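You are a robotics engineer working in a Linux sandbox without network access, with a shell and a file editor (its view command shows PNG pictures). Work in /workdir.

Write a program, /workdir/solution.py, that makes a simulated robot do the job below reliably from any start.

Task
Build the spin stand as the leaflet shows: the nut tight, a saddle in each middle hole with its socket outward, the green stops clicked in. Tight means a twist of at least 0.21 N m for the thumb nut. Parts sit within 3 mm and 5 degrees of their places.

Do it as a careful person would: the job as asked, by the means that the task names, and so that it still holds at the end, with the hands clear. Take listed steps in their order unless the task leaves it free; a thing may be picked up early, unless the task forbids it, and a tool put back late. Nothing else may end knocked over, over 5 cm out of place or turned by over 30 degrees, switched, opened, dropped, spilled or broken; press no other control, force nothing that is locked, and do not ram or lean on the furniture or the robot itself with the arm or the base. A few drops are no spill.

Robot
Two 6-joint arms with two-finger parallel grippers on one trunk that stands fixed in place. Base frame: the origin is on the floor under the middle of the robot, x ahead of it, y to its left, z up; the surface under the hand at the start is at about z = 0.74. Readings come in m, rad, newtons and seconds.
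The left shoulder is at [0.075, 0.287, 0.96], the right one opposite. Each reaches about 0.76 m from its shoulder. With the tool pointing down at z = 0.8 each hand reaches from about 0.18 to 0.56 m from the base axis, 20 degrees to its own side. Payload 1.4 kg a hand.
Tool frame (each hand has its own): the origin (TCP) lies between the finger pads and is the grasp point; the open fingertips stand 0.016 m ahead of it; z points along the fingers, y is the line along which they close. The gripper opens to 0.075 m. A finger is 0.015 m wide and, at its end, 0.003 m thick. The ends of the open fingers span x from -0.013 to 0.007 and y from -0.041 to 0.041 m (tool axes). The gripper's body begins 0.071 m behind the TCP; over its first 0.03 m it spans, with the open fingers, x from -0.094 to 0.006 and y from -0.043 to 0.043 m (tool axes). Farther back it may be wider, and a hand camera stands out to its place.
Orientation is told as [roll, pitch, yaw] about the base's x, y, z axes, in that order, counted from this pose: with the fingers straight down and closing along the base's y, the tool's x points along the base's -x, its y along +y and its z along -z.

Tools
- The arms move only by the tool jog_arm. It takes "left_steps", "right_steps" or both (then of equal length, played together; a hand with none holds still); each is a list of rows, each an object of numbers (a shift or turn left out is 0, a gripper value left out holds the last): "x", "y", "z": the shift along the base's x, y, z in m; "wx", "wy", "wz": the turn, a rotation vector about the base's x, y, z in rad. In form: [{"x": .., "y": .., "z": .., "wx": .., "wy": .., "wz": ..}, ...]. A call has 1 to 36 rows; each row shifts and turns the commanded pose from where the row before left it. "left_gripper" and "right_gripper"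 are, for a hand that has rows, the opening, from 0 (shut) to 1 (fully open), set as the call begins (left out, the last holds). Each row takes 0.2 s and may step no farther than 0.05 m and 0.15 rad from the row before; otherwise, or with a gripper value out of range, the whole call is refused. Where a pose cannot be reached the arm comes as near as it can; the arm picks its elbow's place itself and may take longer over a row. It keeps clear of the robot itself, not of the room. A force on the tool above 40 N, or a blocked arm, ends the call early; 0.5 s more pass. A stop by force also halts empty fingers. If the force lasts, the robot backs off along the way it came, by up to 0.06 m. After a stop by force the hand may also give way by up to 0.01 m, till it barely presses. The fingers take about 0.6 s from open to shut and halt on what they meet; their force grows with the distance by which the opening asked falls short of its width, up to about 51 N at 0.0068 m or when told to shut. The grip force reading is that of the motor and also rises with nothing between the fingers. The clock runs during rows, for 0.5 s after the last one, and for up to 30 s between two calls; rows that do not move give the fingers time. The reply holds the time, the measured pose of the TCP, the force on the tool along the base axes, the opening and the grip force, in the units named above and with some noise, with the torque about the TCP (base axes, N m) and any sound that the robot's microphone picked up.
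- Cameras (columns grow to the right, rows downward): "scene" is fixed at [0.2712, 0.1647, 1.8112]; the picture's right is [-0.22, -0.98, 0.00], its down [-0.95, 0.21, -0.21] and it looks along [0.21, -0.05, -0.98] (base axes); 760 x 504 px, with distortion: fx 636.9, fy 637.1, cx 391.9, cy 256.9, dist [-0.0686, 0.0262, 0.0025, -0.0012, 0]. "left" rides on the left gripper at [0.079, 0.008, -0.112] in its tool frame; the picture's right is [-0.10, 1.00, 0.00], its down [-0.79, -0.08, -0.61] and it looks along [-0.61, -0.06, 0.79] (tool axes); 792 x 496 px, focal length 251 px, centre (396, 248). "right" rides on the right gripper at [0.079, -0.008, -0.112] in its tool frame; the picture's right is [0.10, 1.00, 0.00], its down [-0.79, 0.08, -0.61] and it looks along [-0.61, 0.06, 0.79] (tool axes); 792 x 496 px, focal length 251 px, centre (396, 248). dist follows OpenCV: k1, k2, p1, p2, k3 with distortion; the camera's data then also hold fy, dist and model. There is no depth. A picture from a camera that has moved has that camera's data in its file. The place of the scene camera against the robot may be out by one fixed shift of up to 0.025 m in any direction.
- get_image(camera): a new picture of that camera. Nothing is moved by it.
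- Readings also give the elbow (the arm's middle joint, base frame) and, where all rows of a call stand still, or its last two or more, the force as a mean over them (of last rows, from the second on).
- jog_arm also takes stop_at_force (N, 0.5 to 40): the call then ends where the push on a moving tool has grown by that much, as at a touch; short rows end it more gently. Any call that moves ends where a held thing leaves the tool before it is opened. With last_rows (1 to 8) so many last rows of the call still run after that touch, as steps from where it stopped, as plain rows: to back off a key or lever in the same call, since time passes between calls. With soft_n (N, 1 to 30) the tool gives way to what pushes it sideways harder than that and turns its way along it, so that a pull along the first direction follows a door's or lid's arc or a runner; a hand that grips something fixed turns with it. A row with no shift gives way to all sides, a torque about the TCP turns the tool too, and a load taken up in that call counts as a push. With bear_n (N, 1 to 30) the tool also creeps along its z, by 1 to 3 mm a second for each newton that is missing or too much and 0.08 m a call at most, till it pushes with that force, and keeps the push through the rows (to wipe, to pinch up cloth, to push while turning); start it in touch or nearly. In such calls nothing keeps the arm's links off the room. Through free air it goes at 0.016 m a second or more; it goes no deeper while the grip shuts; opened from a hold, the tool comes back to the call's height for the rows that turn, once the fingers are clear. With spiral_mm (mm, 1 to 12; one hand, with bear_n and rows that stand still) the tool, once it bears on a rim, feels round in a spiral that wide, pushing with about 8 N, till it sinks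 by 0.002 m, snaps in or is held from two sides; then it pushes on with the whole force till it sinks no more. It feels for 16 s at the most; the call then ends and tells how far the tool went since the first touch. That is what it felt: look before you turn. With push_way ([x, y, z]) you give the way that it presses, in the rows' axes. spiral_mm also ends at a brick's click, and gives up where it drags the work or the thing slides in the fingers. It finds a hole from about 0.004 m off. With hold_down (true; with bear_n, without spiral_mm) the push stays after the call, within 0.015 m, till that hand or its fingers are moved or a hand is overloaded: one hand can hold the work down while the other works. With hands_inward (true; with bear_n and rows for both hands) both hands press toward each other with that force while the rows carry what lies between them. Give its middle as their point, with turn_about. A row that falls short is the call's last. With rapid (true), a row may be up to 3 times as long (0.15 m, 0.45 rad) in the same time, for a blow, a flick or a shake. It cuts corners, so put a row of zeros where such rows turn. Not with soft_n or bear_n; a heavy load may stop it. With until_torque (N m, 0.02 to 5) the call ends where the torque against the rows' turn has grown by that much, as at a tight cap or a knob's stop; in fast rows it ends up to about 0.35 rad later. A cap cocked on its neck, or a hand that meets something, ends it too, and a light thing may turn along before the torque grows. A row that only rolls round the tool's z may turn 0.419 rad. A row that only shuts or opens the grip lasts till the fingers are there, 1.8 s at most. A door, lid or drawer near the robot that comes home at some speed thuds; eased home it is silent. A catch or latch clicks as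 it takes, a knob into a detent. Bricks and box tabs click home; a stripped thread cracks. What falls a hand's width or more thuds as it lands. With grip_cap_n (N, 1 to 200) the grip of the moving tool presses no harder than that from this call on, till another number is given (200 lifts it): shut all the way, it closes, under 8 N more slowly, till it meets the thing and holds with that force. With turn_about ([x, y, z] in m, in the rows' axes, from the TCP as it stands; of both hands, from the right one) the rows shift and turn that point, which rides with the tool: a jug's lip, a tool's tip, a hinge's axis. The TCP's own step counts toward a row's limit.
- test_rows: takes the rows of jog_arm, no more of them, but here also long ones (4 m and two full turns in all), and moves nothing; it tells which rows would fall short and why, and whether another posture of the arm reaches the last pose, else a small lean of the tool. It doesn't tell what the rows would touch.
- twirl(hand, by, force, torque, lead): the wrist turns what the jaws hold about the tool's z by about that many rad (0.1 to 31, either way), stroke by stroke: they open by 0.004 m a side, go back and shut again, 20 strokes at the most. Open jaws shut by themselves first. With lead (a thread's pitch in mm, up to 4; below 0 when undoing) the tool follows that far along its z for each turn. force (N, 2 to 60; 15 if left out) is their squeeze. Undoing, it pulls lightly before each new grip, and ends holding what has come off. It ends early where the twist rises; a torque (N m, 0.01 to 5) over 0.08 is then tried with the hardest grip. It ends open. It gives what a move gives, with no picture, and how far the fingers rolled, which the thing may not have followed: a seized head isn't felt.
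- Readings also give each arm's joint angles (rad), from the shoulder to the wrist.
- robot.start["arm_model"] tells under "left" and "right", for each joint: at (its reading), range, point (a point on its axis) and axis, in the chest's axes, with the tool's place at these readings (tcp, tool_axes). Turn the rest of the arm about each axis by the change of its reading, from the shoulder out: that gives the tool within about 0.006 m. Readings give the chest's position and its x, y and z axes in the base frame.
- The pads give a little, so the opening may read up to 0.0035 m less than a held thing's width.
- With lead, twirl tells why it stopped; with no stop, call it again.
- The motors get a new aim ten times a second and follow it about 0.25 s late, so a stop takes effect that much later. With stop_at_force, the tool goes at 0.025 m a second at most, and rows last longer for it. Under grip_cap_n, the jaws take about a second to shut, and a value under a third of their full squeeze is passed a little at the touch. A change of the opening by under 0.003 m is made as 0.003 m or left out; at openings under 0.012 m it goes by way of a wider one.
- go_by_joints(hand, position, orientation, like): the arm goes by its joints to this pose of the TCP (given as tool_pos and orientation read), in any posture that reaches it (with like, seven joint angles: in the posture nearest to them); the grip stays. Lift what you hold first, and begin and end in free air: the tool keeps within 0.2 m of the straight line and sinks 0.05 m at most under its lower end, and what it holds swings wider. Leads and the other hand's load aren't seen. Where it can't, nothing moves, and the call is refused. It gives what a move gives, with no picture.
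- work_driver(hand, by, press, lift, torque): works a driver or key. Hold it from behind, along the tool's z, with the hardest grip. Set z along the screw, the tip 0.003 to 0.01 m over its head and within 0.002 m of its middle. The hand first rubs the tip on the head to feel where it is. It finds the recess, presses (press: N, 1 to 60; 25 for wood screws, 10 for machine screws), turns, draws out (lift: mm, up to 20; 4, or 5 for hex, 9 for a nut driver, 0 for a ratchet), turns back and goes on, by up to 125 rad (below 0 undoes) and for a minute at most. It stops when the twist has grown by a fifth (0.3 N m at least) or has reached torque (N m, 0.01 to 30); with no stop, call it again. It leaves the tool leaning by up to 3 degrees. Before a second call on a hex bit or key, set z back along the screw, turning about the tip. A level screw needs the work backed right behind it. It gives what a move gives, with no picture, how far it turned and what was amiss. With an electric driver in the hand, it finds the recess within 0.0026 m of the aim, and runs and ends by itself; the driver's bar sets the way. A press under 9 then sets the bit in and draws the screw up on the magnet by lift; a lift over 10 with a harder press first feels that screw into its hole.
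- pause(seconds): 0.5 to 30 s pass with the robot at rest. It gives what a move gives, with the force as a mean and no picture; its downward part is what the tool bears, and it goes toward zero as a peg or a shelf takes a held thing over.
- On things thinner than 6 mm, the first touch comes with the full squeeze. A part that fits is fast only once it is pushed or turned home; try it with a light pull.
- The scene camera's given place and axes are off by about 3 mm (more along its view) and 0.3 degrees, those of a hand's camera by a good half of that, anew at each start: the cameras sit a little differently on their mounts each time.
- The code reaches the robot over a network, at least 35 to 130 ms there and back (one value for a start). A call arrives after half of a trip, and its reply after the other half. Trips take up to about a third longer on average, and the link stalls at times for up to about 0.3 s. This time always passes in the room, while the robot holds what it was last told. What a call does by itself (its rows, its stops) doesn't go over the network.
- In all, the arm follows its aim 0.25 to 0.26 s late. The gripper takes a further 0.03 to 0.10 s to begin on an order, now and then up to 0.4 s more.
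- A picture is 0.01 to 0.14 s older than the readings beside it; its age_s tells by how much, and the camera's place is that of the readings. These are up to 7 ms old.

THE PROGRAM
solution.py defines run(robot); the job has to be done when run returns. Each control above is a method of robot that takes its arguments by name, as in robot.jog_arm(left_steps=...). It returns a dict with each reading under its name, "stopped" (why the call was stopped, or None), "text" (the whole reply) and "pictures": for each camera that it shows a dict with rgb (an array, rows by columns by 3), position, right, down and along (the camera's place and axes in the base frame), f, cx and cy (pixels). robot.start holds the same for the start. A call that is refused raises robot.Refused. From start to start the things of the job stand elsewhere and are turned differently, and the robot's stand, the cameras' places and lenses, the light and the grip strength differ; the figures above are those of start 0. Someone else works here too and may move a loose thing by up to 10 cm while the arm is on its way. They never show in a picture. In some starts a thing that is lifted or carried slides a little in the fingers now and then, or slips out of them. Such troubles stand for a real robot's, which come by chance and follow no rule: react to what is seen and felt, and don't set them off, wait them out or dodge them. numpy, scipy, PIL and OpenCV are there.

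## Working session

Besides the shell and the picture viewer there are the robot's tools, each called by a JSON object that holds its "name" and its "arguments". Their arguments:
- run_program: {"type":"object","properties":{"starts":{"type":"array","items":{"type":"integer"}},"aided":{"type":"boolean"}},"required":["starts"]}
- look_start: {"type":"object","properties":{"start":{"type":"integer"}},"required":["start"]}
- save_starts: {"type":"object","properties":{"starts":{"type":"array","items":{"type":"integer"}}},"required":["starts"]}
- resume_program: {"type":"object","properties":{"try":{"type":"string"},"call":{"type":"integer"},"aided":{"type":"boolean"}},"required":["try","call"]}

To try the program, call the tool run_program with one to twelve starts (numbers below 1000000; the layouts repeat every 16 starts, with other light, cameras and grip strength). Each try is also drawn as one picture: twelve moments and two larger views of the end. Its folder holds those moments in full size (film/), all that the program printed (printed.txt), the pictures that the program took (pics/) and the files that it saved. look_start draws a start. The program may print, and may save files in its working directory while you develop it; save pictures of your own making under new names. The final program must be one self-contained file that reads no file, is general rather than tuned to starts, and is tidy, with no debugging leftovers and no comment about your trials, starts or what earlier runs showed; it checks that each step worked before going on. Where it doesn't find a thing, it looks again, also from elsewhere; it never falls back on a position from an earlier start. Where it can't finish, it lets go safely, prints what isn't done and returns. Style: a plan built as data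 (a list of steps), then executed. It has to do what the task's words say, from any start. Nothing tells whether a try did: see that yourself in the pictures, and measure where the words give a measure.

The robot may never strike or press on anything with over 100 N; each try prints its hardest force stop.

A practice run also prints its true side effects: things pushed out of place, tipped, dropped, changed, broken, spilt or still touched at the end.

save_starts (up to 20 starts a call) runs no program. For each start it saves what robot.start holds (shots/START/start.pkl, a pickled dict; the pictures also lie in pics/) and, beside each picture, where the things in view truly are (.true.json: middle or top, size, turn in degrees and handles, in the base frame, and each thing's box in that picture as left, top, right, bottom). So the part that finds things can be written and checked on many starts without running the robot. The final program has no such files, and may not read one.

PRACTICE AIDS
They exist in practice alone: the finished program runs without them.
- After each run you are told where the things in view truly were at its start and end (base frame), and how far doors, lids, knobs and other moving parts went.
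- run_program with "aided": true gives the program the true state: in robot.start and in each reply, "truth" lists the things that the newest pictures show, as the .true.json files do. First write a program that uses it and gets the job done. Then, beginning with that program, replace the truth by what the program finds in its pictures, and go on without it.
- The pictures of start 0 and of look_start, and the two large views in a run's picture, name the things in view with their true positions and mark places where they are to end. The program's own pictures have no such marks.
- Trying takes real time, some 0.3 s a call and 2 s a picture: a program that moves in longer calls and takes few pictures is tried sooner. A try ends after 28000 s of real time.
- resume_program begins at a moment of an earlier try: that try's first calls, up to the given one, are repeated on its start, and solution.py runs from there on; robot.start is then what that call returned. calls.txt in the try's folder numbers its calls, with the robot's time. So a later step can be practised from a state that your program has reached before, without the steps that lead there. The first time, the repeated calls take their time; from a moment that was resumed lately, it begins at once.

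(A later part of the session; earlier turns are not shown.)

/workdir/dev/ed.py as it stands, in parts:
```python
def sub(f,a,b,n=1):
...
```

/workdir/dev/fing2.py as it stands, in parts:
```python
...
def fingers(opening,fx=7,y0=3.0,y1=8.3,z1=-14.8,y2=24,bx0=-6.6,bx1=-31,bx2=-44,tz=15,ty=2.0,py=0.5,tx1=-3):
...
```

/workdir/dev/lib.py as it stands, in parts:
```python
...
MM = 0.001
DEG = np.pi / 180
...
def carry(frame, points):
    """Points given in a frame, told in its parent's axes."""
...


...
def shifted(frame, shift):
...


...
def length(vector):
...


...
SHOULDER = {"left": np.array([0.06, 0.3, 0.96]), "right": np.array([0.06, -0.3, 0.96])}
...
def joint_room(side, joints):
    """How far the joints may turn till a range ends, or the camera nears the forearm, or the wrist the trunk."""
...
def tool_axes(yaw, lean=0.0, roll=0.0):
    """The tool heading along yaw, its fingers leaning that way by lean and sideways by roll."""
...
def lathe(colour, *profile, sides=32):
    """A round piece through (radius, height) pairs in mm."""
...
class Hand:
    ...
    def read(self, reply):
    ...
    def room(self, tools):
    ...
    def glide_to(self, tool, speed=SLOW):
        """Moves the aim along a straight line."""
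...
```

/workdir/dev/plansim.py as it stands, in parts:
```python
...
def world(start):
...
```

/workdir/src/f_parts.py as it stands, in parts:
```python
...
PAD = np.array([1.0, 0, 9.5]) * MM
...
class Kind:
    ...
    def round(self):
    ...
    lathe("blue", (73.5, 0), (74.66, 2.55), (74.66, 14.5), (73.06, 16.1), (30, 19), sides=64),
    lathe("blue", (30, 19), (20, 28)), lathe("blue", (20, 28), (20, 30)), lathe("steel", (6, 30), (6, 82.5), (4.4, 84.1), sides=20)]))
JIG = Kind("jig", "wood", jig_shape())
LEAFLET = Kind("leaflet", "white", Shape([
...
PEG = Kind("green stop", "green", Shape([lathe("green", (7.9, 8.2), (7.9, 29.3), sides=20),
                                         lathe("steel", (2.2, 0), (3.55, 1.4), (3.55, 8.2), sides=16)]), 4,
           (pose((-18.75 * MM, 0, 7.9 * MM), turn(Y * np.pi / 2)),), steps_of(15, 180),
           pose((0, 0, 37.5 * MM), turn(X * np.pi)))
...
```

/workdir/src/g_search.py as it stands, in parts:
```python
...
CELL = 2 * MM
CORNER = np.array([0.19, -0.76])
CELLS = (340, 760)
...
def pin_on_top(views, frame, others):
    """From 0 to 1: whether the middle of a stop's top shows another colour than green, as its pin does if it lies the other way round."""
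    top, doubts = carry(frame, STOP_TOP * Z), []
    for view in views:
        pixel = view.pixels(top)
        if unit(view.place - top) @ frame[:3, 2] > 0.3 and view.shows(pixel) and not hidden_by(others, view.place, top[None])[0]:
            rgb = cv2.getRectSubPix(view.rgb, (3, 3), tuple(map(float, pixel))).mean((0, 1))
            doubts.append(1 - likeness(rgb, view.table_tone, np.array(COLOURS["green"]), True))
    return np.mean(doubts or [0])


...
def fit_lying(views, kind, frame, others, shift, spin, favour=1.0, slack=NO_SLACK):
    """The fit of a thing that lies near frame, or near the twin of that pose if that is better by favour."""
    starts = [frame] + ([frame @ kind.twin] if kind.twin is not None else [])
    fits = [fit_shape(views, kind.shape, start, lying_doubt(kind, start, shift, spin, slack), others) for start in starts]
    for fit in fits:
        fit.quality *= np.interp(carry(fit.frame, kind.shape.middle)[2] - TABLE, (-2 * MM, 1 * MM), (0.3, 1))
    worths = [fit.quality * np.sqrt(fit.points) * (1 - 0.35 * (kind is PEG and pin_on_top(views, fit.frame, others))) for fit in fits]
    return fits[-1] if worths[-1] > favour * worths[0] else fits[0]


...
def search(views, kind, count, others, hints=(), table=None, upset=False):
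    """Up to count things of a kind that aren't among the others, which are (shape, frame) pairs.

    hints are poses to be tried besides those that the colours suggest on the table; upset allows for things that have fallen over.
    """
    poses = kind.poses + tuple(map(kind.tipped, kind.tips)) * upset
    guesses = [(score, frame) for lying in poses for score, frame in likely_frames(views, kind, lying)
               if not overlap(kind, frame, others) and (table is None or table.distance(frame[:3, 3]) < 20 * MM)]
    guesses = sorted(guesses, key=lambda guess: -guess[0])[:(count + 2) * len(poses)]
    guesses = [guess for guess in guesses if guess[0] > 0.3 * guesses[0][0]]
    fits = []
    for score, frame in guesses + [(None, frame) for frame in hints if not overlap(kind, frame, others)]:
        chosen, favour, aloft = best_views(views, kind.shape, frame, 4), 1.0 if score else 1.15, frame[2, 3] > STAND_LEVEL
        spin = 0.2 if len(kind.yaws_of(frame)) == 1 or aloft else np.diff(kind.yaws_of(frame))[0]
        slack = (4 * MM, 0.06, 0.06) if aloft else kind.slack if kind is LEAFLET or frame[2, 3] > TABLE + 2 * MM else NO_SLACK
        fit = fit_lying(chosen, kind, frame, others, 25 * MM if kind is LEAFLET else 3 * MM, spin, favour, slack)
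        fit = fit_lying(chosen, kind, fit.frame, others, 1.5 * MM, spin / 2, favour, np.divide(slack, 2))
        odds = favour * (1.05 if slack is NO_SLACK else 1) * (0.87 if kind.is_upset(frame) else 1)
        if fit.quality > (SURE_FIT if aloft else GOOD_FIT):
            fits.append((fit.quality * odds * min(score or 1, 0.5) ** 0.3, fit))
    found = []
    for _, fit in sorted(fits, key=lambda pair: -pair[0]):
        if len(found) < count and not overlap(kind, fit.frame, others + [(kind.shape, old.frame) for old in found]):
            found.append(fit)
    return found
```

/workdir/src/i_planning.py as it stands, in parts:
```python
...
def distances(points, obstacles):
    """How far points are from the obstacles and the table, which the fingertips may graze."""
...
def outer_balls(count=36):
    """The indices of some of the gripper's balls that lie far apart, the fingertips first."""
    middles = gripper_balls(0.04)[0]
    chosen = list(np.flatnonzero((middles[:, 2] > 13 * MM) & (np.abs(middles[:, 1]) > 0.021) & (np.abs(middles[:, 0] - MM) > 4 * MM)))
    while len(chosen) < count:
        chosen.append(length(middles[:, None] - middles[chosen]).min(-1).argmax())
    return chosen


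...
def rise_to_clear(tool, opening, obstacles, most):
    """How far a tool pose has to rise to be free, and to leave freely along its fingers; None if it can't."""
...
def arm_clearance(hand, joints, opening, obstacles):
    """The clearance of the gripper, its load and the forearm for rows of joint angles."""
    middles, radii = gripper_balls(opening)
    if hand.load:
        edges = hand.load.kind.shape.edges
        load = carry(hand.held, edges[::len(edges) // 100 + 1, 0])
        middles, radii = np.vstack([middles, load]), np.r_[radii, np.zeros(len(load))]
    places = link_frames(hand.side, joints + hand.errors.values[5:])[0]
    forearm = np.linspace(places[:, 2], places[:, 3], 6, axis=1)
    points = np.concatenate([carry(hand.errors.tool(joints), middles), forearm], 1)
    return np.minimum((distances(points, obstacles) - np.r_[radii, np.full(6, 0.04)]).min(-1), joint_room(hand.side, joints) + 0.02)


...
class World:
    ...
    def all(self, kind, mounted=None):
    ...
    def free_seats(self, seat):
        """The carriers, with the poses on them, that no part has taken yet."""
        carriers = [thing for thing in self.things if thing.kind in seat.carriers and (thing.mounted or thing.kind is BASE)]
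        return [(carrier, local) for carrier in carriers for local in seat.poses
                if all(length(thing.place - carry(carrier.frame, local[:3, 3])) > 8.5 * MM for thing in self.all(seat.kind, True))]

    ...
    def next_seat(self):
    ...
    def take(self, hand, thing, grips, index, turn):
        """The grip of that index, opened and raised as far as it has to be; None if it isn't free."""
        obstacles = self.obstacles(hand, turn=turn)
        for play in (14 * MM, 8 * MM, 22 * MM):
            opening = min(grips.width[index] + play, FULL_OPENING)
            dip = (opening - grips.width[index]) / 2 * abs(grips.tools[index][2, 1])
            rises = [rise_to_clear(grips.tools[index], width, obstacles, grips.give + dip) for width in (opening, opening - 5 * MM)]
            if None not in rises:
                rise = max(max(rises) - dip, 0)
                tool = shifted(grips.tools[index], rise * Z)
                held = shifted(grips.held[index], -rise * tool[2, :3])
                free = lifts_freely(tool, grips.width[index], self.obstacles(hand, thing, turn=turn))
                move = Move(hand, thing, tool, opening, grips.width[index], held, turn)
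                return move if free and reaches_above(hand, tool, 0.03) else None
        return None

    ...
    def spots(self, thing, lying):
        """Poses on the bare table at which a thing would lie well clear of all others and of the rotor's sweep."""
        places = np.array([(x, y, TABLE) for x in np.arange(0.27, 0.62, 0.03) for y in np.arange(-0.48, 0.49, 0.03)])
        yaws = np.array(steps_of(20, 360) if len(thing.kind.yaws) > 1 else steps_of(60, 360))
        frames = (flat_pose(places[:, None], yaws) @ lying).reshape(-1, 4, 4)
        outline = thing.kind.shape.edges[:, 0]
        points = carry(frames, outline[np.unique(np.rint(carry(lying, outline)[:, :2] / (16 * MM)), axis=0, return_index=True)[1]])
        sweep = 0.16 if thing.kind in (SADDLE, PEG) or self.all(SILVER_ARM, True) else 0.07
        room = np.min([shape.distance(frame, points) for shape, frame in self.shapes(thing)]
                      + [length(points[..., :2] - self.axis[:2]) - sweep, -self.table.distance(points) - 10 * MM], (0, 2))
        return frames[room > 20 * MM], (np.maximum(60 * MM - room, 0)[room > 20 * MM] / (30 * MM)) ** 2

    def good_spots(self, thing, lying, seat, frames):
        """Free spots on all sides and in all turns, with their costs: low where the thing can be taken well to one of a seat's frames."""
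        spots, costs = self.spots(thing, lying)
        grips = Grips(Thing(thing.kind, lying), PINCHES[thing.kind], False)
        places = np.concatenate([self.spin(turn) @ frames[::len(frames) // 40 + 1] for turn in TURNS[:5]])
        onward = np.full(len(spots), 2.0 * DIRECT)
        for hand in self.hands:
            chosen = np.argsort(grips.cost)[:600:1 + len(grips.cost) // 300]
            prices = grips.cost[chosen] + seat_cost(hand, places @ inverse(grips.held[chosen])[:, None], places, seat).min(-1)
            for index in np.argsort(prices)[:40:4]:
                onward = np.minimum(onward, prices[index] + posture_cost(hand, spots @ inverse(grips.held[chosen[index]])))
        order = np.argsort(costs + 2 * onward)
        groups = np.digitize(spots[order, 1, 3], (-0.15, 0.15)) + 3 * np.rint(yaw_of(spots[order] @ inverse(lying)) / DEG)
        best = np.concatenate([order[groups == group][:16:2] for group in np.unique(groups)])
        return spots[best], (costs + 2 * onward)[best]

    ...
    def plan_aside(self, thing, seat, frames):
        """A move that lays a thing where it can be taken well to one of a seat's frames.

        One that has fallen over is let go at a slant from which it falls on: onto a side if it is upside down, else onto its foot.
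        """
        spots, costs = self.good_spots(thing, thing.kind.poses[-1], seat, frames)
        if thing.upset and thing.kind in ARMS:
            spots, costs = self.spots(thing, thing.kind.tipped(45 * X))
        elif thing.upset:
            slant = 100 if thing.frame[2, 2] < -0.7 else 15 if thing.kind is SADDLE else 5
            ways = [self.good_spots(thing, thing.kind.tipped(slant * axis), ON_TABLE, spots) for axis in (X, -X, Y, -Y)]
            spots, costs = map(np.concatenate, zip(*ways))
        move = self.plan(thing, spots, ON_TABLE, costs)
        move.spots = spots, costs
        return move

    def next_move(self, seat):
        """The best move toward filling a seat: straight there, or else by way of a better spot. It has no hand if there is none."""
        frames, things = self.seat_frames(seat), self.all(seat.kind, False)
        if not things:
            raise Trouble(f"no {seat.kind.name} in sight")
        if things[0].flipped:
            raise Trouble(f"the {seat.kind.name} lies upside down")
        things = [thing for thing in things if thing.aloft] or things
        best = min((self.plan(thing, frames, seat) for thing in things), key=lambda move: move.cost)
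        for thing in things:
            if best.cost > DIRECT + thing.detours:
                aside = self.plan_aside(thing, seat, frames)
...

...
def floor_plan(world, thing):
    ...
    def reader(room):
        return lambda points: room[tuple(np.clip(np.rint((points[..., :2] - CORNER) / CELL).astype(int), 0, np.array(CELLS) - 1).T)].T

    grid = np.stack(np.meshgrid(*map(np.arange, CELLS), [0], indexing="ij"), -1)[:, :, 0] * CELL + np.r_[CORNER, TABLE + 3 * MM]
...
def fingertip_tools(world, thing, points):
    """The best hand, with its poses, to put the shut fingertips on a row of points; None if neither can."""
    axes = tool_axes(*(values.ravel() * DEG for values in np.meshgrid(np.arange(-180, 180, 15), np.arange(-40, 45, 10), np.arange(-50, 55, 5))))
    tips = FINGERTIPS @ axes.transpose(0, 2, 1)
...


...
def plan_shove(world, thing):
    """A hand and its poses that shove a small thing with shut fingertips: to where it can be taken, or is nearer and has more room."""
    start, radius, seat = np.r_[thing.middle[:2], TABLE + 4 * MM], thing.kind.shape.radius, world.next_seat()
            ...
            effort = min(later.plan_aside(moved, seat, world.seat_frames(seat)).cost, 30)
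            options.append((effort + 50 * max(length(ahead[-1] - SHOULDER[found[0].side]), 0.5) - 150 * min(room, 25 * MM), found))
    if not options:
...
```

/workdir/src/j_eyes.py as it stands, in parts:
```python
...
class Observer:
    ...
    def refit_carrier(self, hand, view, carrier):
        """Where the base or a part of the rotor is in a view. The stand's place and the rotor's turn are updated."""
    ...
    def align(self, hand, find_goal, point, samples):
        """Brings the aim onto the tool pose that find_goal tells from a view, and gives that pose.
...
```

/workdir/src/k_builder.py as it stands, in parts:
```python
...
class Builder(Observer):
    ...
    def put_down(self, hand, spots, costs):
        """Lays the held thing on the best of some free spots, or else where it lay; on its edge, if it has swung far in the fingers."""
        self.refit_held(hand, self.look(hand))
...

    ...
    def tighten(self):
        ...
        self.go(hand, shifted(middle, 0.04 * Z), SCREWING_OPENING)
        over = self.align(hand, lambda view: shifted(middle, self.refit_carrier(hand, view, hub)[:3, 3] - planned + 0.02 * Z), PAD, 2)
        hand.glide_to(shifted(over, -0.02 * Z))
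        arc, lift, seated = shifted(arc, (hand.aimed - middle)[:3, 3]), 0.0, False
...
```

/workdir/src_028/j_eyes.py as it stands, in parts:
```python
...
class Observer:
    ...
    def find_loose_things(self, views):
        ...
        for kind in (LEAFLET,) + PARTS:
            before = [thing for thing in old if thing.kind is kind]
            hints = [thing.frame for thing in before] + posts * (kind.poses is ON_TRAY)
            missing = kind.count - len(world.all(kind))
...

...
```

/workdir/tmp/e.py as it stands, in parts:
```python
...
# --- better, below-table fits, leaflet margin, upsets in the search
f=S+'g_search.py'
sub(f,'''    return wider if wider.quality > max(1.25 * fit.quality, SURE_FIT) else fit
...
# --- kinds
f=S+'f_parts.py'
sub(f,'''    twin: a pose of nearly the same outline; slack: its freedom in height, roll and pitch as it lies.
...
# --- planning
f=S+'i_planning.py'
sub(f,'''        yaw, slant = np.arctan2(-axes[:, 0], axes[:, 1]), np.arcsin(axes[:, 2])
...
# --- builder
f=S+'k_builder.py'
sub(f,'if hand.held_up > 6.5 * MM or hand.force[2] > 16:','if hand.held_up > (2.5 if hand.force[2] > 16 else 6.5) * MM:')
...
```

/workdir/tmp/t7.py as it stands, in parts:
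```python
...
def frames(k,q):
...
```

```bash
cd /workdir && cat src/j_eyes.py; cat dev/ed.py; cat dev/stub.py; cat dev/harness.py
```

```text
# ---------------------------------------------------------------- looking and moving about

# Place, yaw, lean and roll of the left hand; the right one's are mirrored.
PARK = ((0.2, 0.5, 0.98), 0.6, 0.0, 0.0)
LOOKOUTS = (((0.37, 0.10, 0.91), -0.3, 0.0, 0.0), ((0.37, 0.36, 0.91), 0.3, 0.0, 0.15),
            ((0.55, 0.38, 0.90), 0.1, 0.4, -0.2), ((0.56, 0.16, 0.90), 0.2, 0.45, 0.1),
            ((0.47, 0.01, 0.91), -0.9, 0.35, 0.0))
LOOKOUT_SHIFTS = ((0, 0, 0), (-0.05, 0.05, 0), (0.02, -0.05, 0.01), (-0.09, -0.02, 0), (0, 0.09, 0.02))
# Swing, shift and spin with which a held thing is sought, unless a fit of this quality is found already.
HELD_SEARCHES = ((0, 4 * MM, 0.15, 1), (0, 9 * MM, 0.4, SURE_FIT)) + tuple(
    (swing, 5 * MM, 0.2, GOOD_FIT) for swing in (0.5, -0.5, 0.95, -0.95))


def station(hand, place, yaw, lean, roll):
    return pose(np.multiply(place, (1, hand.outward, 1)), tool_axes(yaw * hand.outward, lean, roll * hand.outward))


def held_doubt(tool, held, shift, spin):
    """The covariance of a held thing that may have slid between the pads and turned about them."""
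    lever = carry(tool, PAD) - carry(tool, held[:3, 3])
    return spread((shift, 0.3 * MM, shift), (max(0.02, spin / 2), spin, 0.02), lever, tool[:3, :3])


class Observer:
    """Moves the hands through free air, and keeps the world's model true to their pictures."""

    def __init__(self, robot):
        self.robot = robot
        self.hands = [Hand(robot, side) for side in ("left", "right")]
        self.world, self.map, self.scene_pose = World(self.hands), None, None
        self.surveys = 0

    def travel(self, hand, tool, opening):
        """Takes a hand through free air. Its fingers move only once it has risen."""
        up, onward = self.world.route(hand, tool, opening)
        if hand.load or abs(opening - hand.opening) < 3 * MM:
            hand.follow([*up, *onward], 0.6 if hand.load else 1.0)
        else:
            if np.ptp(up, axis=0).any():
                hand.follow(up, 1.0)
            hand.follow(onward, 1.0, opening)
        hand.learn_aim(1.0)

    def go(self, hand, tool, opening):
        for other in self.hands:
            if other is not hand and not other.busy:
                self.park(other)
        self.travel(hand, tool, opening)

    def park(self, hand):
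        if not hand.parked:
            self.travel(hand, station(hand, *PARK), hand.opening)
            hand.parked = True

    def look(self, hand):
        """A view from a hand, placed on the map. If it doesn't match the map, the arm gets time to come to rest."""
        view = hand.picture()
        self.map.place(view, hand.errors)
        if not view.hits and len(view.marks) >= 12:
            self.robot.pause(seconds=0.7)
            view = hand.picture()
            self.map.place(view, hand.errors)
        view.tool = view.pose @ inverse(hand.errors.eye)
        return view

    def tour(self, hand, shift):
        """Views from a hand's lookouts, after which it parks."""
        views = []
        for (place, *angles), opening in zip(LOOKOUTS, itertools.cycle((FULL_OPENING, 0.035))):
            self.go(hand, station(hand, place + shift, *angles), opening)
            views.append(self.look(hand))
        self.park(hand)
        return views

    def survey(self):
        """Looks over the table, from elsewhere each time, and finds the things that aren't known or have moved."""
        for hand in self.hands:
            self.park(hand)
        views = [View(self.robot.get_image(camera="scene")["pictures"]["scene"])]
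        shift = LOOKOUT_SHIFTS[self.surveys % len(LOOKOUT_SHIFTS)] + 0.04 * Z * bool(self.world.all(HUB, True))
        first, self.surveys = not self.world.things, self.surveys + 1
        if first:
            self.map = SpeckleMap(views[0])
        else:
            self.map.prepare(views[0])
            views[0].pose = self.scene_pose
        for hand in self.hands:
            own = self.tour(hand, shift)
            if first:
                hand.find_eye(own)
            views += [view for view in own if view.hits]
        if first:
            self.set_up(views)
        else:
            self.review_stand(views)
        self.find_loose_things(views)

    def set_up(self, views):
        """Maps the table and finds what stands fixed on it."""
        self.map.refine(views, {hand.side: hand.errors for hand in self.hands})
        self.scene_pose = views[0].pose
        self.world.table = Solid(np.vstack([self.map.spots - Z, self.map.spots + Z]))
        for fit in search(views, BASE, 1, []):
            self.world.things = [Thing(BASE, fit.frame), Thing(JIG, find_jig(views, fit.frame).frame)]
        if not self.world.things:
            raise Trouble("the base is not in sight")

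    def find_loose_things(self, views):
        """Finds the leaflet and the parts that aren't mounted anew: by their colours, where they were, or where they belong."""
        world = self.world
        old = [thing for thing in world.things if thing.kind not in (BASE, JIG) and not thing.mounted]
        world.things = [thing for thing in world.things if thing not in old]
        posts = [world.all(JIG)[0].frame @ pose(np.r_[post, 0] * MM) @ ON_TRAY[0] for post in POSTS]
        for kind in (LEAFLET,) + PARTS:
            before, missing, seat = [thing for thing in old if thing.kind is kind], kind.count - len(world.all(kind)), world.next_seat()
            due = self.surveys > 1 and seat is not None and seat.kind is kind
            hints = [thing.frame for thing in before] + posts * (kind.poses is ON_TRAY)
            hints += list(shifted(world.seat_frames(seat)[::len(seat.poses) // 5 + 1], 3 * MM * Z)) if due else []
            for fit in search(views, kind, missing, world.shapes(), hints, world.table, self.surveys > 1) if missing else ():
                detours = [thing.detours for thing in before if length(thing.place - fit.frame[:3, 3]) < 0.04]
                thing = Thing(kind, fit.frame, detours=max(detours, default=0))
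                if kind in ARMS and self.surveys > 1:
                    mind_notch(views, thing, world.shapes())
                world.things.append(thing)
                if due and world.free_seats(seat) and not thing.upset:
                    world.settle(thing, seat)
            if kind is LEAFLET and not world.all(kind):
                world.things += before

    def fit_mounted(self, views, thing, others, spin=0.05, turn=0.0, rise=0.0):
        frame = shifted(self.world.spin(turn) @ thing.frame, rise * Z)
        return fit_shape(best_views(views, thing.kind.shape, frame), thing.kind.shape, frame,
                         spread((MM, MM, 2 * MM), (0.02, 0.02, spin * (len(thing.kind.yaws) > 1 or thing.kind is HUB))), others)

    def offset_of(self, views, thing, others):
        """The step from a mounted thing's pose to where it is seen, there or somewhat higher. Far off if it isn't seen."""
        low, high = (self.fit_mounted(views, thing, others, rise=rise) for rise in (0, 7 * MM))
        fit = high if high.quality > 1.1 * low.quality else low
        return self.world.offsets(thing.frame, fit.frame) if fit.quality > GOOD_FIT else np.ones(6)

    def review_stand(self, views):
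        """Finds where the base stands and how the rotor is turned, and forgets the saddles and stops that aren't in place."""
        world, base = self.world, self.world.all(BASE)[0]
        for _ in range(2):
            for fit in search(views, BASE, 1, world.shapes(base, *world.all(JIG)), [base.frame]):
                world.shift_stand(fit.frame[:3, 3] - world.axis)
        guides = world.all(SILVER_ARM, True) or world.all(HUB, True)
        riders = world.all(SADDLE, True) + world.all(PEG, True)

        def trial(angle):
            fit = self.fit_mounted(views, guides[0], world.shapes(guides[0], turn=angle), 0.15, angle)
            angle = wrap(yaw_of(fit.frame) - yaw_of(guides[0].frame))
            worth = sum(self.fit_mounted(views, thing, world.shapes(thing, turn=angle), turn=angle).quality
                        for thing in riders if fit.quality > GOOD_FIT)
            return 3 * fit.quality + worth - 0.05 * abs(angle), angle

        if guides:
            world.turn_rotor(max(map(trial, steps_of(20, 360)))[1])
        for thing in riders:
            if not sits(self.offset_of(views, thing, world.shapes(thing)), SNUG):
                world.things.remove(thing)

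    def in_front(self, hand, view, *without):
        """All that may hide a thing in a hand's view, apart from that hand's gripper."""
        load = [(hand.load.kind.shape, view.tool @ hand.held)] if hand.load and hand.load not in without else []
        return self.world.obstacles(hand, *without) + load

    def refit_lying(self, hand, view, thing, shift=2 * MM):
        """Updates a loose thing from a view. One that isn't near its place is forgotten."""
        others = self.in_front(hand, view, thing)
        fit = fit_lying([view], thing.kind, thing.frame, others, shift, 0.06, 1.08)
        if fit.quality < SURE_FIT:
            fit = better(fit, fit_lying([view], thing.kind, thing.frame, others, 3 * shift, 0.15, 1.08, thing.kind.slack))
        if fit.quality > GOOD_FIT:
            thing.frame = fit.frame
        elif fit.points >= (12 if hand.opening > 5 * MM else 30) and fit.quality < POOR_FIT:
            self.world.things.remove(thing)
            raise Trouble(f"the {thing.kind.name} is not where it was")
        return thing.frame

    def fit_held(self, hand, view, held, doubt):
        others = self.in_front(hand, view, hand.load) + [(view.gripper, view.tool)]
        return fit_shape([view.unmasked()], hand.load.kind.shape, view.tool @ held, doubt, others)

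    def refit_held(self, hand, view):
        """Where the load is in a view. If it has slid or swung in the fingers, its grip is updated."""
        best = close = self.fit_held(hand, view, hand.held, held_doubt(view.tool, hand.held, 0.6 * MM, 0.015))
        for swing, shift, spin, unless in HELD_SEARCHES:
            if best.quality < unless:
                held = pose(PAD, turn(swing * Y)) @ pose(-PAD) @ hand.held
                best = better(best, self.fit_held(hand, view, held, held_doubt(view.tool, held, shift, spin)))
        if best is not close:
            hand.held = inverse(view.tool) @ best.frame
        return best.frame

    def find_grip(self, hand, planned):
        """How the load lies between the fingers that have just shut on it, and may have pushed it over the table."""
        view, thing = self.look(hand), hand.load
        fit = self.fit_held(hand, view, inverse(view.tool) @ thing.frame, lying_doubt(thing.kind, thing.frame, 2 * MM, 0.03))
        frame = fit.frame if fit.quality > GOOD_FIT else thing.frame
        off = step_between(np.eye(4), inverse(view.tool @ pose(PAD)) @ frame @ inverse(planned) @ pose(PAD))
        return nudged(pose(PAD), off * (1, 0, 1, hand.width > THIN, 1, 0)) @ pose(-PAD) @ planned

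    def refit_carrier(self, hand, view, carrier):
        """Where the base or a part of the rotor is in a view. The stand's place and the rotor's turn are updated."""
        world = self.world
        telling = carrier.kind is not BASE and not (carrier.kind is HUB and world.all(SILVER_ARM, True))
        for spin in (0.15, 0.02) if telling else (0.002,):
            doubt = spread((1.2 * MM, 1.2 * MM, 0.3 * MM), (0.003, 0.003, spin), world.axis + 0.08 * Z - carrier.place)
            fit = fit_shape([view], carrier.kind.shape, carrier.frame, doubt, self.in_front(hand, view, carrier))
            if fit.quality > GOOD_FIT and telling:
                world.turn_rotor(wrap(yaw_of(fit.frame) - yaw_of(carrier.frame)))
        if fit.quality > GOOD_FIT:
            world.shift_stand(0.4 * (fit.frame - carrier.frame)[:3, 3])
        elif fit.points > 50 and fit.quality < POOR_FIT:
            raise Trouble(f"the {carrier.kind.name} is not where it was")
        return fit.frame

    def align(self, hand, find_goal, point, samples):
        """Brings the aim onto the tool pose that find_goal tells from a view, and gives that pose.

        The arm jitters, so it comes down some times. point is what has to be exact, in the tool's frame.
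        """
        joints = hand.aim
        for count in range(1, samples + 5):
            view = self.look(hand)
            goal = hand.tool @ inverse(view.tool) @ find_goal(view)
            change = step_between(hand.errors.tool(joints) @ pose(point), goal @ pose(point))
            if count > 2 and length(change[:3]) < 2.5 * MM:
                goal = hand.errors.tool((joints + hand.errors.joints(goal)) / 2)
            joints, miss = hand.errors.joints(goal), step_between(hand.aimed @ pose(point), goal @ pose(point))
            if count > samples and length(miss[:2]) < 1.2 * MM / samples and length(miss[3:]) < 0.02:
                break
            hand.sink_to(shifted(goal, (count == 1) * 3 * MM * Z))
            hand.learn_aim(max(1 / count, 0.3))
        if length(miss[:2]) > 3 * MM or length(miss[3:]) > 0.08:
            hand.setbacks.append(goal)
            raise Surprise(f"the {hand.side} hand doesn't get to its goal")
        return goal


def sub(f,a,b,n=1):
    f='/workdir/src/'+f if '/' not in f else f
    s=open(f).read(); assert a in s,(f,a); open(f,'w').write(s.replace(a,b,n))
def between(f,a,b,new):
    f='/workdir/src/'+f if '/' not in f else f
    s=open(f).read(); i=s.index(a); j=s.index(b,i+1) if b else len(s); open(f,'w').write(s[:i]+new+s[j:])
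import sys; sys.path.insert(0,'/workdir/dev')
from harness import *
def run(robot):
    drive(begin(robot),troubles=12)
"""Development only: runs lib with tracing, checkpoints and resuming."""
import os,sys; sys.path.insert(0,'/workdir/dev')
from rec import *
import lib,traceback,functools,io,json
from lib import *
np.set_printoptions(precision=1,suppress=True,linewidth=200,floatmode='fixed')
KINDS={k.name:k for k in (BASE,JIG,LEAFLET)+PARTS}
class P(pickle.Pickler):
    def persistent_id(s,o):
        if isinstance(o,Kind): return ('k',o.name)
        if isinstance(o,Rec): return ('r',)
class U(pickle.Unpickler):
    robot=None
    def persistent_load(s,p): return KINDS[p[1]] if p[0]=='k' else s.robot
def save(B,name):
    for h in B.hands: h.reply=strip(h.reply)
    with open(name,'wb') as f: P(f).dump(B)
def load(name,robot=None):
    u=U(open(name,'rb')); u.robot=robot; return u.load()
G={'depth':0,'rec':None,'out':None,'pics':0}
def say(*a):
    if G['out']: print(f"{G['rec'].n:4d}"+' '*G['depth'],*a,file=G['out'],flush=True)
def describe(T):
    z=T[:3,2]; y=T[:3,1]; yaw=np.arctan2(-y[0],y[1]); h=np.array([np.cos(yaw),np.sin(yaw),0])
    return f'{(T[:3,3]-TABLE*Z)*1e3} y{yaw/DEG:.0f} l{np.arctan2(z@h,-z[2])/DEG:.0f} r{np.arcsin(y[2])/DEG:.0f}'
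def st(s): return f'{s[:3]*1e3}mm {s[3:]/DEG}deg'
def brief(a):
    if isinstance(a,Hand): return a.side
    if isinstance(a,Thing): return f'{a.kind.name}@{((a.place-TABLE*Z)*1e3).round().astype(int)}'+(f'U{a.frame[2,:3].round().astype(int)}' if a.upset else '')+'F'*bool(a.flipped)
    if isinstance(a,Seat): return a.kind.name
    if isinstance(a,Move): return f'[{a.hand.side} {brief(a.thing)} {describe(a.tool)} open{a.opening*1e3:.0f} turn{a.turn/DEG:.0f} c{a.cost:.1f}]' if a.hand else '[none]'
    if isinstance(a,np.ndarray): return describe(a) if a.shape==(4,4) else st(a) if a.shape==(6,) else str(a*1e3) if a.shape==(3,) else f'arr{a.shape}'
    if isinstance(a,(float,np.floating)): return f'{a:.4g}'
    if isinstance(a,(bool,np.bool_,int,str)): return str(a)
    return '.'
def trace(cls,name,result=True):
    f=getattr(cls,name)
    @functools.wraps(f)
    def g(s,*a,**k):
        say(name,*[brief(x) for x in a]); G['depth']+=1
        try:
            r=f(s,*a,**k)
            if result and r is not None: say('->',brief(r))
            return r
        except Trouble as e:
            if not hasattr(e,'said'): say('SURPRISE' if isinstance(e,Surprise) else 'TROUBLE',e); e.said=1
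            raise
        finally: G['depth']-=1
    setattr(cls,name,g)
def install():
    names={id(k.shape):k.name for k in KINDS.values()}
    f0=lib.fit_shape
    def fit(views,shape,frame,doubt,others=()):
        r=f0(views,shape,frame,doubt,others)
        if len(views)>1 and sys._getframe(2).f_code.co_name in ('offset_of','trial_'): say(f'  fit review {names[id(shape)]} q{r.quality:.2f} n{r.points} d{st(step_between(frame,r.frame))}')
        if len(views)==1 and hasattr(views[0],'call') and id(shape) in names and not G.get('quiet'):
            who=sys._getframe(1).f_code.co_name
            say(f'  fit {who} {names[id(shape)]} q{r.quality:.2f} n{r.points} d{st(step_between(frame,r.frame))}')
            G['rec'].note(kind=names[id(shape)],call=views[0].call,start=frame,frame=r.frame,quality=r.quality,who=who,doubt=doubt)
        return r
    lib.fit_shape=fit
    l0=Observer.look
    def look(s,hand):
        v=l0(s,hand); v.call=G['rec'].n
        say(f'look {hand.side} hits {v.hits}/{len(v.marks)} sd{np.sqrt(np.trace(v.doubt[:3,:3]))*1e3:.2f} tool {describe(v.tool)} vs model {(v.tool-hand.tool)[:3,3]*1e3}')
        G['rec'].note(view=v.call,pose=v.pose,tool=v.tool,tone=v.table_tone,opening=hand.opening,held=hand.held if hand.load else None,load=hand.load.kind.name if hand.load else None,
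                      things=[(t.kind.name,t.frame,t.mounted) for t in s.world.things if t is not hand.load],side=hand.side)
        return v
    Observer.look=look
    p0=Hand.play
    def play(s,aims,opening=None,**k):
        try: return p0(s,aims,opening,**k)
        finally:
            say(f'  {sys._getframe(2).f_code.co_name}.{sys._getframe(1).f_code.co_name} {s.side[0]} rows{len(aims)} trail{(s.tool-s.aimed)[:3,3]*1e3} F{s.force} Tz{s.reply[s.side+"_torque"][2]:.2f} open{s.opening*1e3:.1f}',
                *[f'{k}={v}' for k,v in s.reply.items() if k in('stopped','heard') and v])
    Hand.play=play
    for cls in (Observer,Builder):
        for n,f in list(vars(cls).items()):
            if callable(f) and not n.startswith('_') and n not in QUIET: trace(cls,n)
    s0=lib.search
    def search(views,kind,count,others,*a):
        r=s0(views,kind,count,others,*a); say('search',kind.name,count,*[f'{brief(Thing(kind,f.frame))} q{f.quality:.2f}' for f in r]); return r
    lib.search=search
QUIET=('replanning','fill','travel','fit_mounted','look','in_front','fit_held','refit_held','refit_carrier','refit_lying','park','scene','find_loose_things')
def begin(robot,resume=None):
    rec=Rec(robot); G['rec']=rec; G['out']=open('trace.txt','w'); install()
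    if resume: B=load(f'/workdir/runs/{resume[0]}/state_{resume[1]}.pkl',rec); rec.n=B.call
    else: B=Builder(rec)
    return B
def checkpoint(B,name):
    B.call=G['rec'].n; save(B,f'state_{name}.pkl'); say(f'=== state {name} at call {B.call} cpu {time.process_time():.0f}')
class Enough(BaseException): pass
def drive(B,first=0,last=99,troubles=99):
    """The plan with checkpoints; the first round begins at step first."""
    S={'first':first,'n':0}
    m0=Builder.mount
    def mount(s,seat): m0(s,seat); checkpoint(s,f'm{len(s.world.rotor)}')
    Builder.mount=mount
    def wrap_step(i,name,skill):
        def f(b,*a):
            if i<S['first']: return
            S['first']=0
            if i>last: raise Enough
            n=G['rec'].n; say('=== step',i,name)
            try: getattr(b,skill.__name__)(*a)
            except Exception as e:
                if not isinstance(e,Trouble): say('ERROR',traceback.format_exc()[-900:])
                S['n']+=1; checkpoint(b,f't{S["n"]}')
                if S['n']>=troubles: print('stop at trouble',e); raise Enough
                raise
            if G['rec'].n>n and skill.__name__ in ('survey','make_room','tighten'): checkpoint(b,f'{skill.__name__}{S["n"]}')
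        return f
    try: carry_out(B,[(name,wrap_step(i,name,skill),*a) for i,(name,skill,*a) in enumerate(PLAN)])
    except Enough: pass
def guarded(B,f):
    try: f()
    except Exception: say(traceback.format_exc()[-700:] if not isinstance(sys.exc_info()[1],Trouble) else ''); print(traceback.format_exc()[-200:]); checkpoint(B,'error')
```

```bash
cd /workdir && sed -n '148,156p' src/f_parts.py && sed -n '72,80p' src/g_search.py && cat > /tmp/wrap.py <<'EOF'
import sys; sys.path.insert(0,'/workdir/dev')
from ed import *
sub('f_parts.py','''    lathe("blue", (30, 19), (20, 28)), lathe("blue", (20, 28), (20, 30)), lathe("steel", (6, 30), (6, 82.5), (4.4, 84.1), sides=20)]))''',
'''    lathe("blue", (30, 19), (20, 28)), lathe("blue", (20, 28), (20, 30)),
    lathe("steel", (6, 30), (6, 82.5), (4.4, 84.1), sides=20)]))''')
sub('g_search.py','''"""From 0 to 1: whether the middle of a stop's top shows another colour than green, as its pin does if it lies the other way round."""''',
'''"""From 0 to 1: whether the middle of a stop's top isn't green, as it would be seen if its pin were at that end."""''')
sub('g_search.py','''    worths = [fit.quality * np.sqrt(fit.points) * (1 - 0.35 * (kind is PEG and pin_on_top(views, fit.frame, others))) for fit in fits]''',
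'''    worths = [fit.quality * np.sqrt(fit.points) * (1 - 0.35 * (kind is PEG and pin_on_top(views, fit.frame, others)))
              for fit in fits]''')
sub('g_search.py','''hints are poses to be tried besides those that the colours suggest on the table; upset allows for things that have fallen over.''',
'''hints are poses to be tried besides those that the colours suggest; upset allows for things that have fallen over.''')
sub('i_planning.py','''    chosen = list(np.flatnonzero((middles[:, 2] > 13 * MM) & (np.abs(middles[:, 1]) > 0.021) & (np.abs(middles[:, 0] - MM) > 4 * MM)))''',
'''    x, y, z = middles.T
    chosen = list(np.flatnonzero((z > 13 * MM) & (np.abs(y) > 0.021) & (np.abs(x - MM) > 4 * MM)))''')
sub('i_planning.py','''    return np.minimum((distances(points, obstacles) - np.r_[radii, np.full(6, 0.04)]).min(-1), joint_room(hand.side, joints) + 0.02)''',
'''    room = (distances(points, obstacles) - np.r_[radii, np.full(6, 0.04)]).min(-1)
    return np.minimum(room, joint_room(hand.side, joints) + 0.02)''')
sub('i_planning.py','''        return [(carrier, local) for carrier in carriers for local in seat.poses
                if all(length(thing.place - carry(carrier.frame, local[:3, 3])) > 8.5 * MM for thing in self.all(seat.kind, True))]''',
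'''        mounted = self.all(seat.kind, True)
        return [(carrier, local) for carrier in carriers for local in seat.poses
                if all(length(thing.place - carry(carrier.frame, local[:3, 3])) > 8.5 * MM for thing in mounted)]''')
sub('i_planning.py','''            rises = [rise_to_clear(grips.tools[index], width, obstacles, grips.give + dip) for width in (opening, opening - 5 * MM)]''',
'''            rises = [rise_to_clear(grips.tools[index], opening - less, obstacles, grips.give + dip) for less in (0, 5 * MM)]''')
sub('i_planning.py','''        points = carry(frames, outline[np.unique(np.rint(carry(lying, outline)[:, :2] / (16 * MM)), axis=0, return_index=True)[1]])''',
'''        sparse = np.unique(np.rint(carry(lying, outline)[:, :2] / (16 * MM)), axis=0, return_index=True)[1]
        points = carry(frames, outline[sparse])''')
sub('i_planning.py','''"""Free spots on all sides and in all turns, with their costs: low where the thing can be taken well to one of a seat's frames."""''',
'''"""Free spots on all sides and in all turns, with their costs: low where the way on to a seat's frames is easy."""''')
sub('i_planning.py','''        One that has fallen over is let go at a slant from which it falls on: onto a side if it is upside down, else onto its foot.''',
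'''        One that has fallen over is let go at a slant, to fall on: onto a side if it is upside down, else onto its foot.''')
sub('i_planning.py','''"""The best move toward filling a seat: straight there, or else by way of a better spot. It has no hand if there is none."""''',
'''"""The best move toward filling a seat: straight there, or by way of a better spot. It has no hand if there is none."""''')
sub('i_planning.py','''        return lambda points: room[tuple(np.clip(np.rint((points[..., :2] - CORNER) / CELL).astype(int), 0, np.array(CELLS) - 1).T)].T
''','''        def read(points):
            cells = np.rint((points[..., :2] - CORNER) / CELL).astype(int)
            return room[tuple(np.clip(cells, 0, np.array(CELLS) - 1).T)].T
        return read
''')
sub('i_planning.py','''    axes = tool_axes(*(values.ravel() * DEG for values in np.meshgrid(np.arange(-180, 180, 15), np.arange(-40, 45, 10), np.arange(-50, 55, 5))))''',
'''    angles = np.meshgrid(np.arange(-180, 180, 15), np.arange(-40, 45, 10), np.arange(-50, 55, 5))
    axes = tool_axes(*(values.ravel() * DEG for values in angles))''')
sub('i_planning.py','''"""A hand and its poses that shove a small thing with shut fingertips: to where it can be taken, or is nearer and has more room."""''',
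'''"""A hand and its poses that shove a small thing with shut fingertips, to where it can be taken or is at least nearer."""''')
sub('i_planning.py','''            options.append((effort + 50 * max(length(ahead[-1] - SHOULDER[found[0].side]), 0.5) - 150 * min(room, 25 * MM), found))''',
'''            distance = length(ahead[-1] - SHOULDER[found[0].side])
            options.append((effort + 50 * max(distance, 0.5) - 150 * min(room, 25 * MM), found))''')
sub('j_eyes.py','''            before, missing, seat = [thing for thing in old if thing.kind is kind], kind.count - len(world.all(kind)), world.next_seat()''',
'''            before = [thing for thing in old if thing.kind is kind]
            missing, seat = kind.count - len(world.all(kind)), world.next_seat()''')
sub('k_builder.py','''"""Lays the held thing on the best of some free spots, or else where it lay; on its edge, if it has swung far in the fingers."""''',
'''"""Lays the held thing on the best of some free spots, or where it lay; on its edge, if it has swung far in the grip."""''')
sub('k_builder.py','''        over = self.align(hand, lambda view: shifted(middle, self.refit_carrier(hand, view, hub)[:3, 3] - planned + 0.02 * Z), PAD, 2)
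        hand.glide_to(shifted(over, -0.02 * Z))''','''        over = shifted(middle, 0.02 * Z - planned)
        over = self.align(hand, lambda view: shifted(over, self.refit_carrier(hand, view, hub)[:3, 3]), PAD, 2)
        hand.glide_to(shifted(over, -0.02 * Z))''')
sub('k_builder.py','''        over = shifted(middle, 0.02 * Z - planned)
        over = self.align(hand, lambda view: shifted(over, self''','''        from_hub = shifted(middle, 0.02 * Z - planned)
        over = self.align(hand, lambda view: shifted(from_hub, self''')
EOF
python3 /tmp/wrap.py && awk 'length>130 {print FILENAME": "FNR": "length}' src/*.py; python3 build.py final && python3 -c "
import solution; print('ok')" && wc solution.py && sed -n 1,30p solution.py; cp -r src src_039
```

```text
BASE = Kind("base", "blue", Shape([
    lathe("blue", (73.5, 0), (74.66, 2.55), (74.66, 14.5), (73.06, 16.1), (30, 19), sides=64),
    lathe("blue", (30, 19), (20, 28)), lathe("blue", (20, 28), (20, 30)), lathe("steel", (6, 30), (6, 82.5), (4.4, 84.1), sides=20)]))
JIG = Kind("jig", "wood", jig_shape())
LEAFLET = Kind("leaflet", "white", Shape([
    Solid(np.array([(x + thick, y, z) for x, z in ((0, 3), (160, 266)) for y in (-210, 210) for thick in (0, 2)]) * MM, "white"),
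    Solid(np.array([(x, y, z) for x, z in ((3, 0), (3, 3), (210, 0), (163, 262)) for y in (-208, 208)]) * MM)]),
    yaws=tuple(np.arange(-30, 31, 4) * DEG), slack=(1 * MM, 0.002, 0.01))


def pin_on_top(views, frame, others):
    """From 0 to 1: whether the middle of a stop's top shows another colour than green, as its pin does if it lies the other way round."""
    top, doubts = carry(frame, STOP_TOP * Z), []
    for view in views:
        pixel = view.pixels(top)
        if unit(view.place - top) @ frame[:3, 2] > 0.3 and view.shows(pixel) and not hidden_by(others, view.place, top[None])[0]:
            rgb = cv2.getRectSubPix(view.rgb, (3, 3), tuple(map(float, pixel))).mean((0, 1))
ok
  2617  16300 132479 solution.py
"""Builds the spin stand of the leaflet with two soft arms and their hand cameras.

The arms' readings are some degrees off, so every hand picture is placed on a map of the
table's speckles. Parts are found by fitting models of their edges, also while they are held.
"""
import collections
import contextlib
import copy
import itertools
from dataclasses import dataclass, replace

import cv2
import numpy as np
from scipy.spatial import ConvexHull, cKDTree
from scipy.spatial.transform import Rotation

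MM = 0.001
DEG = np.pi / 180
TABLE = 0.74
X, Y, Z = np.eye(3)


class Trouble(Exception):
    """A step did not work."""


class Surprise(Trouble):
    """A thing is in sight, but doesn't lie as a plan took it to."""
```

{"name": "run_program", "arguments": {"starts": [80,85,90]}}

```text
start 80: the program ran to its end; ended at 1261 s after 689 calls; force stops 0; side effects: none; picture: runs/039_start80/film.png
truly, at the start (base frame, m): bearing ring middle [0.483, -0.065, 0.76], turned -90.0 degrees; ball cage middle [0.553, -0.065, 0.761], turned -90.0 degrees; bearing ring middle [0.483, -0.135, 0.76], turned -90.0 degrees; red hub middle [0.494, 0.33, 0.778], turned 166.0 degrees; silver arm middle [0.649, 0.304, 0.755], turned 96.0 degrees; black arm middle [0.628, -0.108, 0.757], turned -90.0 degrees; clamp disc middle [0.553, -0.135, 0.76], turned -90.0 degrees; yellow saddle middle [0.328, -0.048, 0.749], turned 163.0 degrees; yellow saddle middle [0.336, 0.277, 0.749], turned 12.0 degrees; yellow saddle middle [0.372, 0.18, 0.749], turned 16.0 degrees; yellow saddle middle [0.44, 0.465, 0.749], turned 5.0 degrees; thumb nut middle [0.365, -0.165, 0.746], turned 49.0 degrees; green stop peg middle [0.581, 0.179, 0.748], turned 82.0 degrees; green stop peg middle [0.4, -0.078, 0.748], turned 47.0 degrees; green stop peg middle [0.446, -0.287, 0.748], turned 71.0 degrees; green stop peg middle [0.531, -0.278, 0.748], turned 154.0 degrees
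truly, at the end (base frame, m): bearing ring middle [0.458, 0.059, 0.772], turned -81.0 degrees; ball cage middle [0.459, 0.06, 0.777], turned 60.0 degrees; bearing ring middle [0.458, 0.06, 0.782], turned 11.0 degrees; red hub middle [0.458, 0.06, 0.822], turned 112.0 degrees; silver arm middle [0.458, 0.059, 0.839], turned -67.0 degrees; black arm middle [0.457, 0.06, 0.839], turned 23.0 degrees; clamp disc middle [0.458, 0.06, 0.846], turned -155.0 degrees; yellow saddle middle [0.419, 0.151, 0.844], turned 112.0 degrees; yellow saddle middle [0.549, 0.099, 0.844], turned 23.0 degrees; yellow saddle middle [0.497, -0.033, 0.844], turned -68.0 degrees; yellow saddle middle [0.365, 0.02, 0.844], turned -157.0 degrees; thumb nut middle [0.458, 0.06, 0.854], turned 68.0 degrees; green stop peg middle [0.561, 0.104, 0.861], turned 22.0 degrees; green stop peg middle [0.414, 0.163, 0.861], turned -128.0 degrees; green stop peg middle [0.353, 0.015, 0.861], turned -125.0 degrees; green stop peg middle [0.502, -0.045, 0.861], turned -93.0 degrees
The spin stand is built.

start 85: the program ran to its end; ended at 2825 s after 1327 calls; force stops 0; side effects: none; picture: runs/039_start85/film.png
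truly, at the start (base frame, m): bearing ring middle [0.533, -0.015, 0.76], turned -90.0 degrees; ball cage middle [0.601, -0.013, 0.761], turned -86.0 degrees; bearing ring middle [0.533, -0.085, 0.76], turned -90.0 degrees; red hub middle [0.382, 0.311, 0.778], turned -5.0 degrees; silver arm middle [0.678, 0.278, 0.757], turned -90.0 degrees; black arm middle [0.711, -0.069, 0.745], turned -91.0 degrees; clamp disc middle [0.603, -0.085, 0.76], turned -90.0 degrees; yellow saddle middle [0.481, 0.238, 0.749], turned -9.0 degrees; yellow saddle middle [0.575, 0.374, 0.749], turned 24.0 degrees; yellow saddle middle [0.593, 0.225, 0.749], turned 153.0 degrees; yellow saddle middle [0.534, 0.467, 0.749], turned -106.0 degrees; thumb nut middle [0.378, -0.019, 0.746], turned 64.0 degrees; green stop peg middle [0.444, -0.04, 0.748], turned 127.0 degrees; green stop peg middle [0.43, -0.244, 0.748], turned 61.0 degrees; green stop peg middle [0.554, -0.215, 0.748], turned 151.0 degrees; green stop peg middle [0.395, -0.077, 0.748], turned -6.0 degrees
truly, at the end (base frame, m): bearing ring middle [0.509, 0.11, 0.772], turned 157.0 degrees; bearing ring middle [0.509, 0.11, 0.782], turned -15.0 degrees; red hub middle [0.509, 0.11, 0.822], turned -106.0 degrees; silver arm middle [0.509, 0.11, 0.839], turned 75.0 degrees; black arm middle [0.509, 0.11, 0.839], turned -15.0 degrees; clamp disc middle [0.509, 0.109, 0.846], turned 96.0 degrees; yellow saddle middle [0.605, 0.084, 0.844], turned -15.0 degrees; yellow saddle middle [0.412, 0.135, 0.844], turned 166.0 degrees; yellow saddle middle [0.535, 0.206, 0.844], turned 74.0 degrees; yellow saddle middle [0.483, 0.014, 0.844], turned -105.0 degrees; thumb nut middle [0.509, 0.11, 0.854], turned 15.0 degrees;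 green stop peg middle [0.618, 0.081, 0.861], turned -72.0 degrees; green stop peg middle [0.48, 0.001, 0.861], turned -58.0 degrees; green stop peg middle [0.538, 0.219, 0.861], turned 131.0 degrees; green stop peg middle [0.399, 0.138, 0.861], turned -147.0 degrees
Trouble with the black arm: the black arm doesn't go into its place
Trouble with the black arm: the black arm doesn't go into its place
Trouble with the clamp disc: the clamp disc can't be set down as it is held
Trouble with the clamp disc: there is no way to take the clamp disc
Trouble with the clamp disc: there is no way to take the clamp disc
Trouble with the clamp disc: there is no way to take the clamp disc
Trouble with the clamp disc: there is no way to take the clamp disc
Trouble with the clamp disc: there is no way to take the clamp disc
Trouble with the clamp disc: there is no way to take the clamp disc
The spin stand is built.

start 90: the program ran to its end; ended at 1355 s after 704 calls; force stops 0; side effects: none; picture: runs/039_start90/film.png
truly, at the start (base frame, m): bearing ring middle [0.483, -0.065, 0.76], turned -90.0 degrees; ball cage middle [0.553, -0.065, 0.761], turned -90.0 degrees; bearing ring middle [0.483, -0.135, 0.76], turned -90.0 degrees; red hub middle [0.318, 0.208, 0.778], turned -134.0 degrees; silver arm middle [0.659, 0.262, 0.753], turned -80.0 degrees; black arm middle [0.622, -0.248, 0.756], turned 85.0 degrees; clamp disc middle [0.553, -0.135, 0.76], turned -90.0 degrees; yellow saddle middle [0.508, 0.213, 0.749], turned -135.0 degrees; yellow saddle middle [0.421, 0.235, 0.749], turned 113.0 degrees; yellow saddle middle [0.555, 0.312, 0.749], turned 7.0 degrees; yellow saddle middle [0.557, 0.453, 0.749], turned 62.0 degrees; thumb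 nut middle [0.421, -0.061, 0.746], turned -175.0 degrees; green stop peg middle [0.403, -0.117, 0.748], turned -13.0 degrees; green stop peg middle [0.344, -0.213, 0.748], turned -60.0 degrees; green stop peg middle [0.422, -0.303, 0.748], turned -27.0 degrees; green stop peg middle [0.354, -0.084, 0.748], turned 36.0 degrees
truly, at the end (base frame, m): red hub middle [0.458, 0.06, 0.822], turned 45.0 degrees; silver arm middle [0.457, 0.059, 0.839], turned -133.0 degrees; black arm middle [0.458, 0.059, 0.839], turned 136.0 degrees; clamp disc middle [0.458, 0.059, 0.846], turned 149.0 degrees; yellow saddle middle [0.526, 0.131, 0.844], turned 46.0 degrees; yellow saddle middle [0.389, -0.013, 0.844], turned -134.0 degrees; yellow saddle middle [0.386, 0.128, 0.844], turned 136.0 degrees; yellow saddle middle [0.53, -0.011, 0.844], turned -44.0 degrees; thumb nut middle [0.458, 0.06, 0.854], turned 126.0 degrees; green stop peg middle [0.535, 0.14, 0.861], turned 127.0 degrees; green stop peg middle [0.38, -0.022, 0.861], turned -49.0 degrees; green stop peg middle [0.54, -0.02, 0.861], turned -85.0 degrees; green stop peg middle [0.377, 0.137, 0.861], turned 75.0 degrees
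Trouble with the red hub: the red hub is not where it was
The spin stand is built.
```

```bash
cd /workdir && ls runs/039_start85 | head; ls runs/039_start85/pics | wc -l; sed -n '1,3p' runs/039_start85/calls.txt | cut -c1-300; grep -n "scene" runs/039_start85/calls.txt | cut -c1-100; ls runs/039_start85/pics | grep scene | grep png
```

```text
calls.txt
film
film.png
pics
printed.txt
solution.py
1024
1 2.6 s jog_arm
2 4.7 s jog_arm
3 4.8 s get_image
000_scene.png
003_scene.png
1367_scene.png
425_scene.png
550_scene.png
660_scene.png
695_scene.png
718_scene.png
741_scene.png
764_scene.png
787_scene.png
810_scene.png
```

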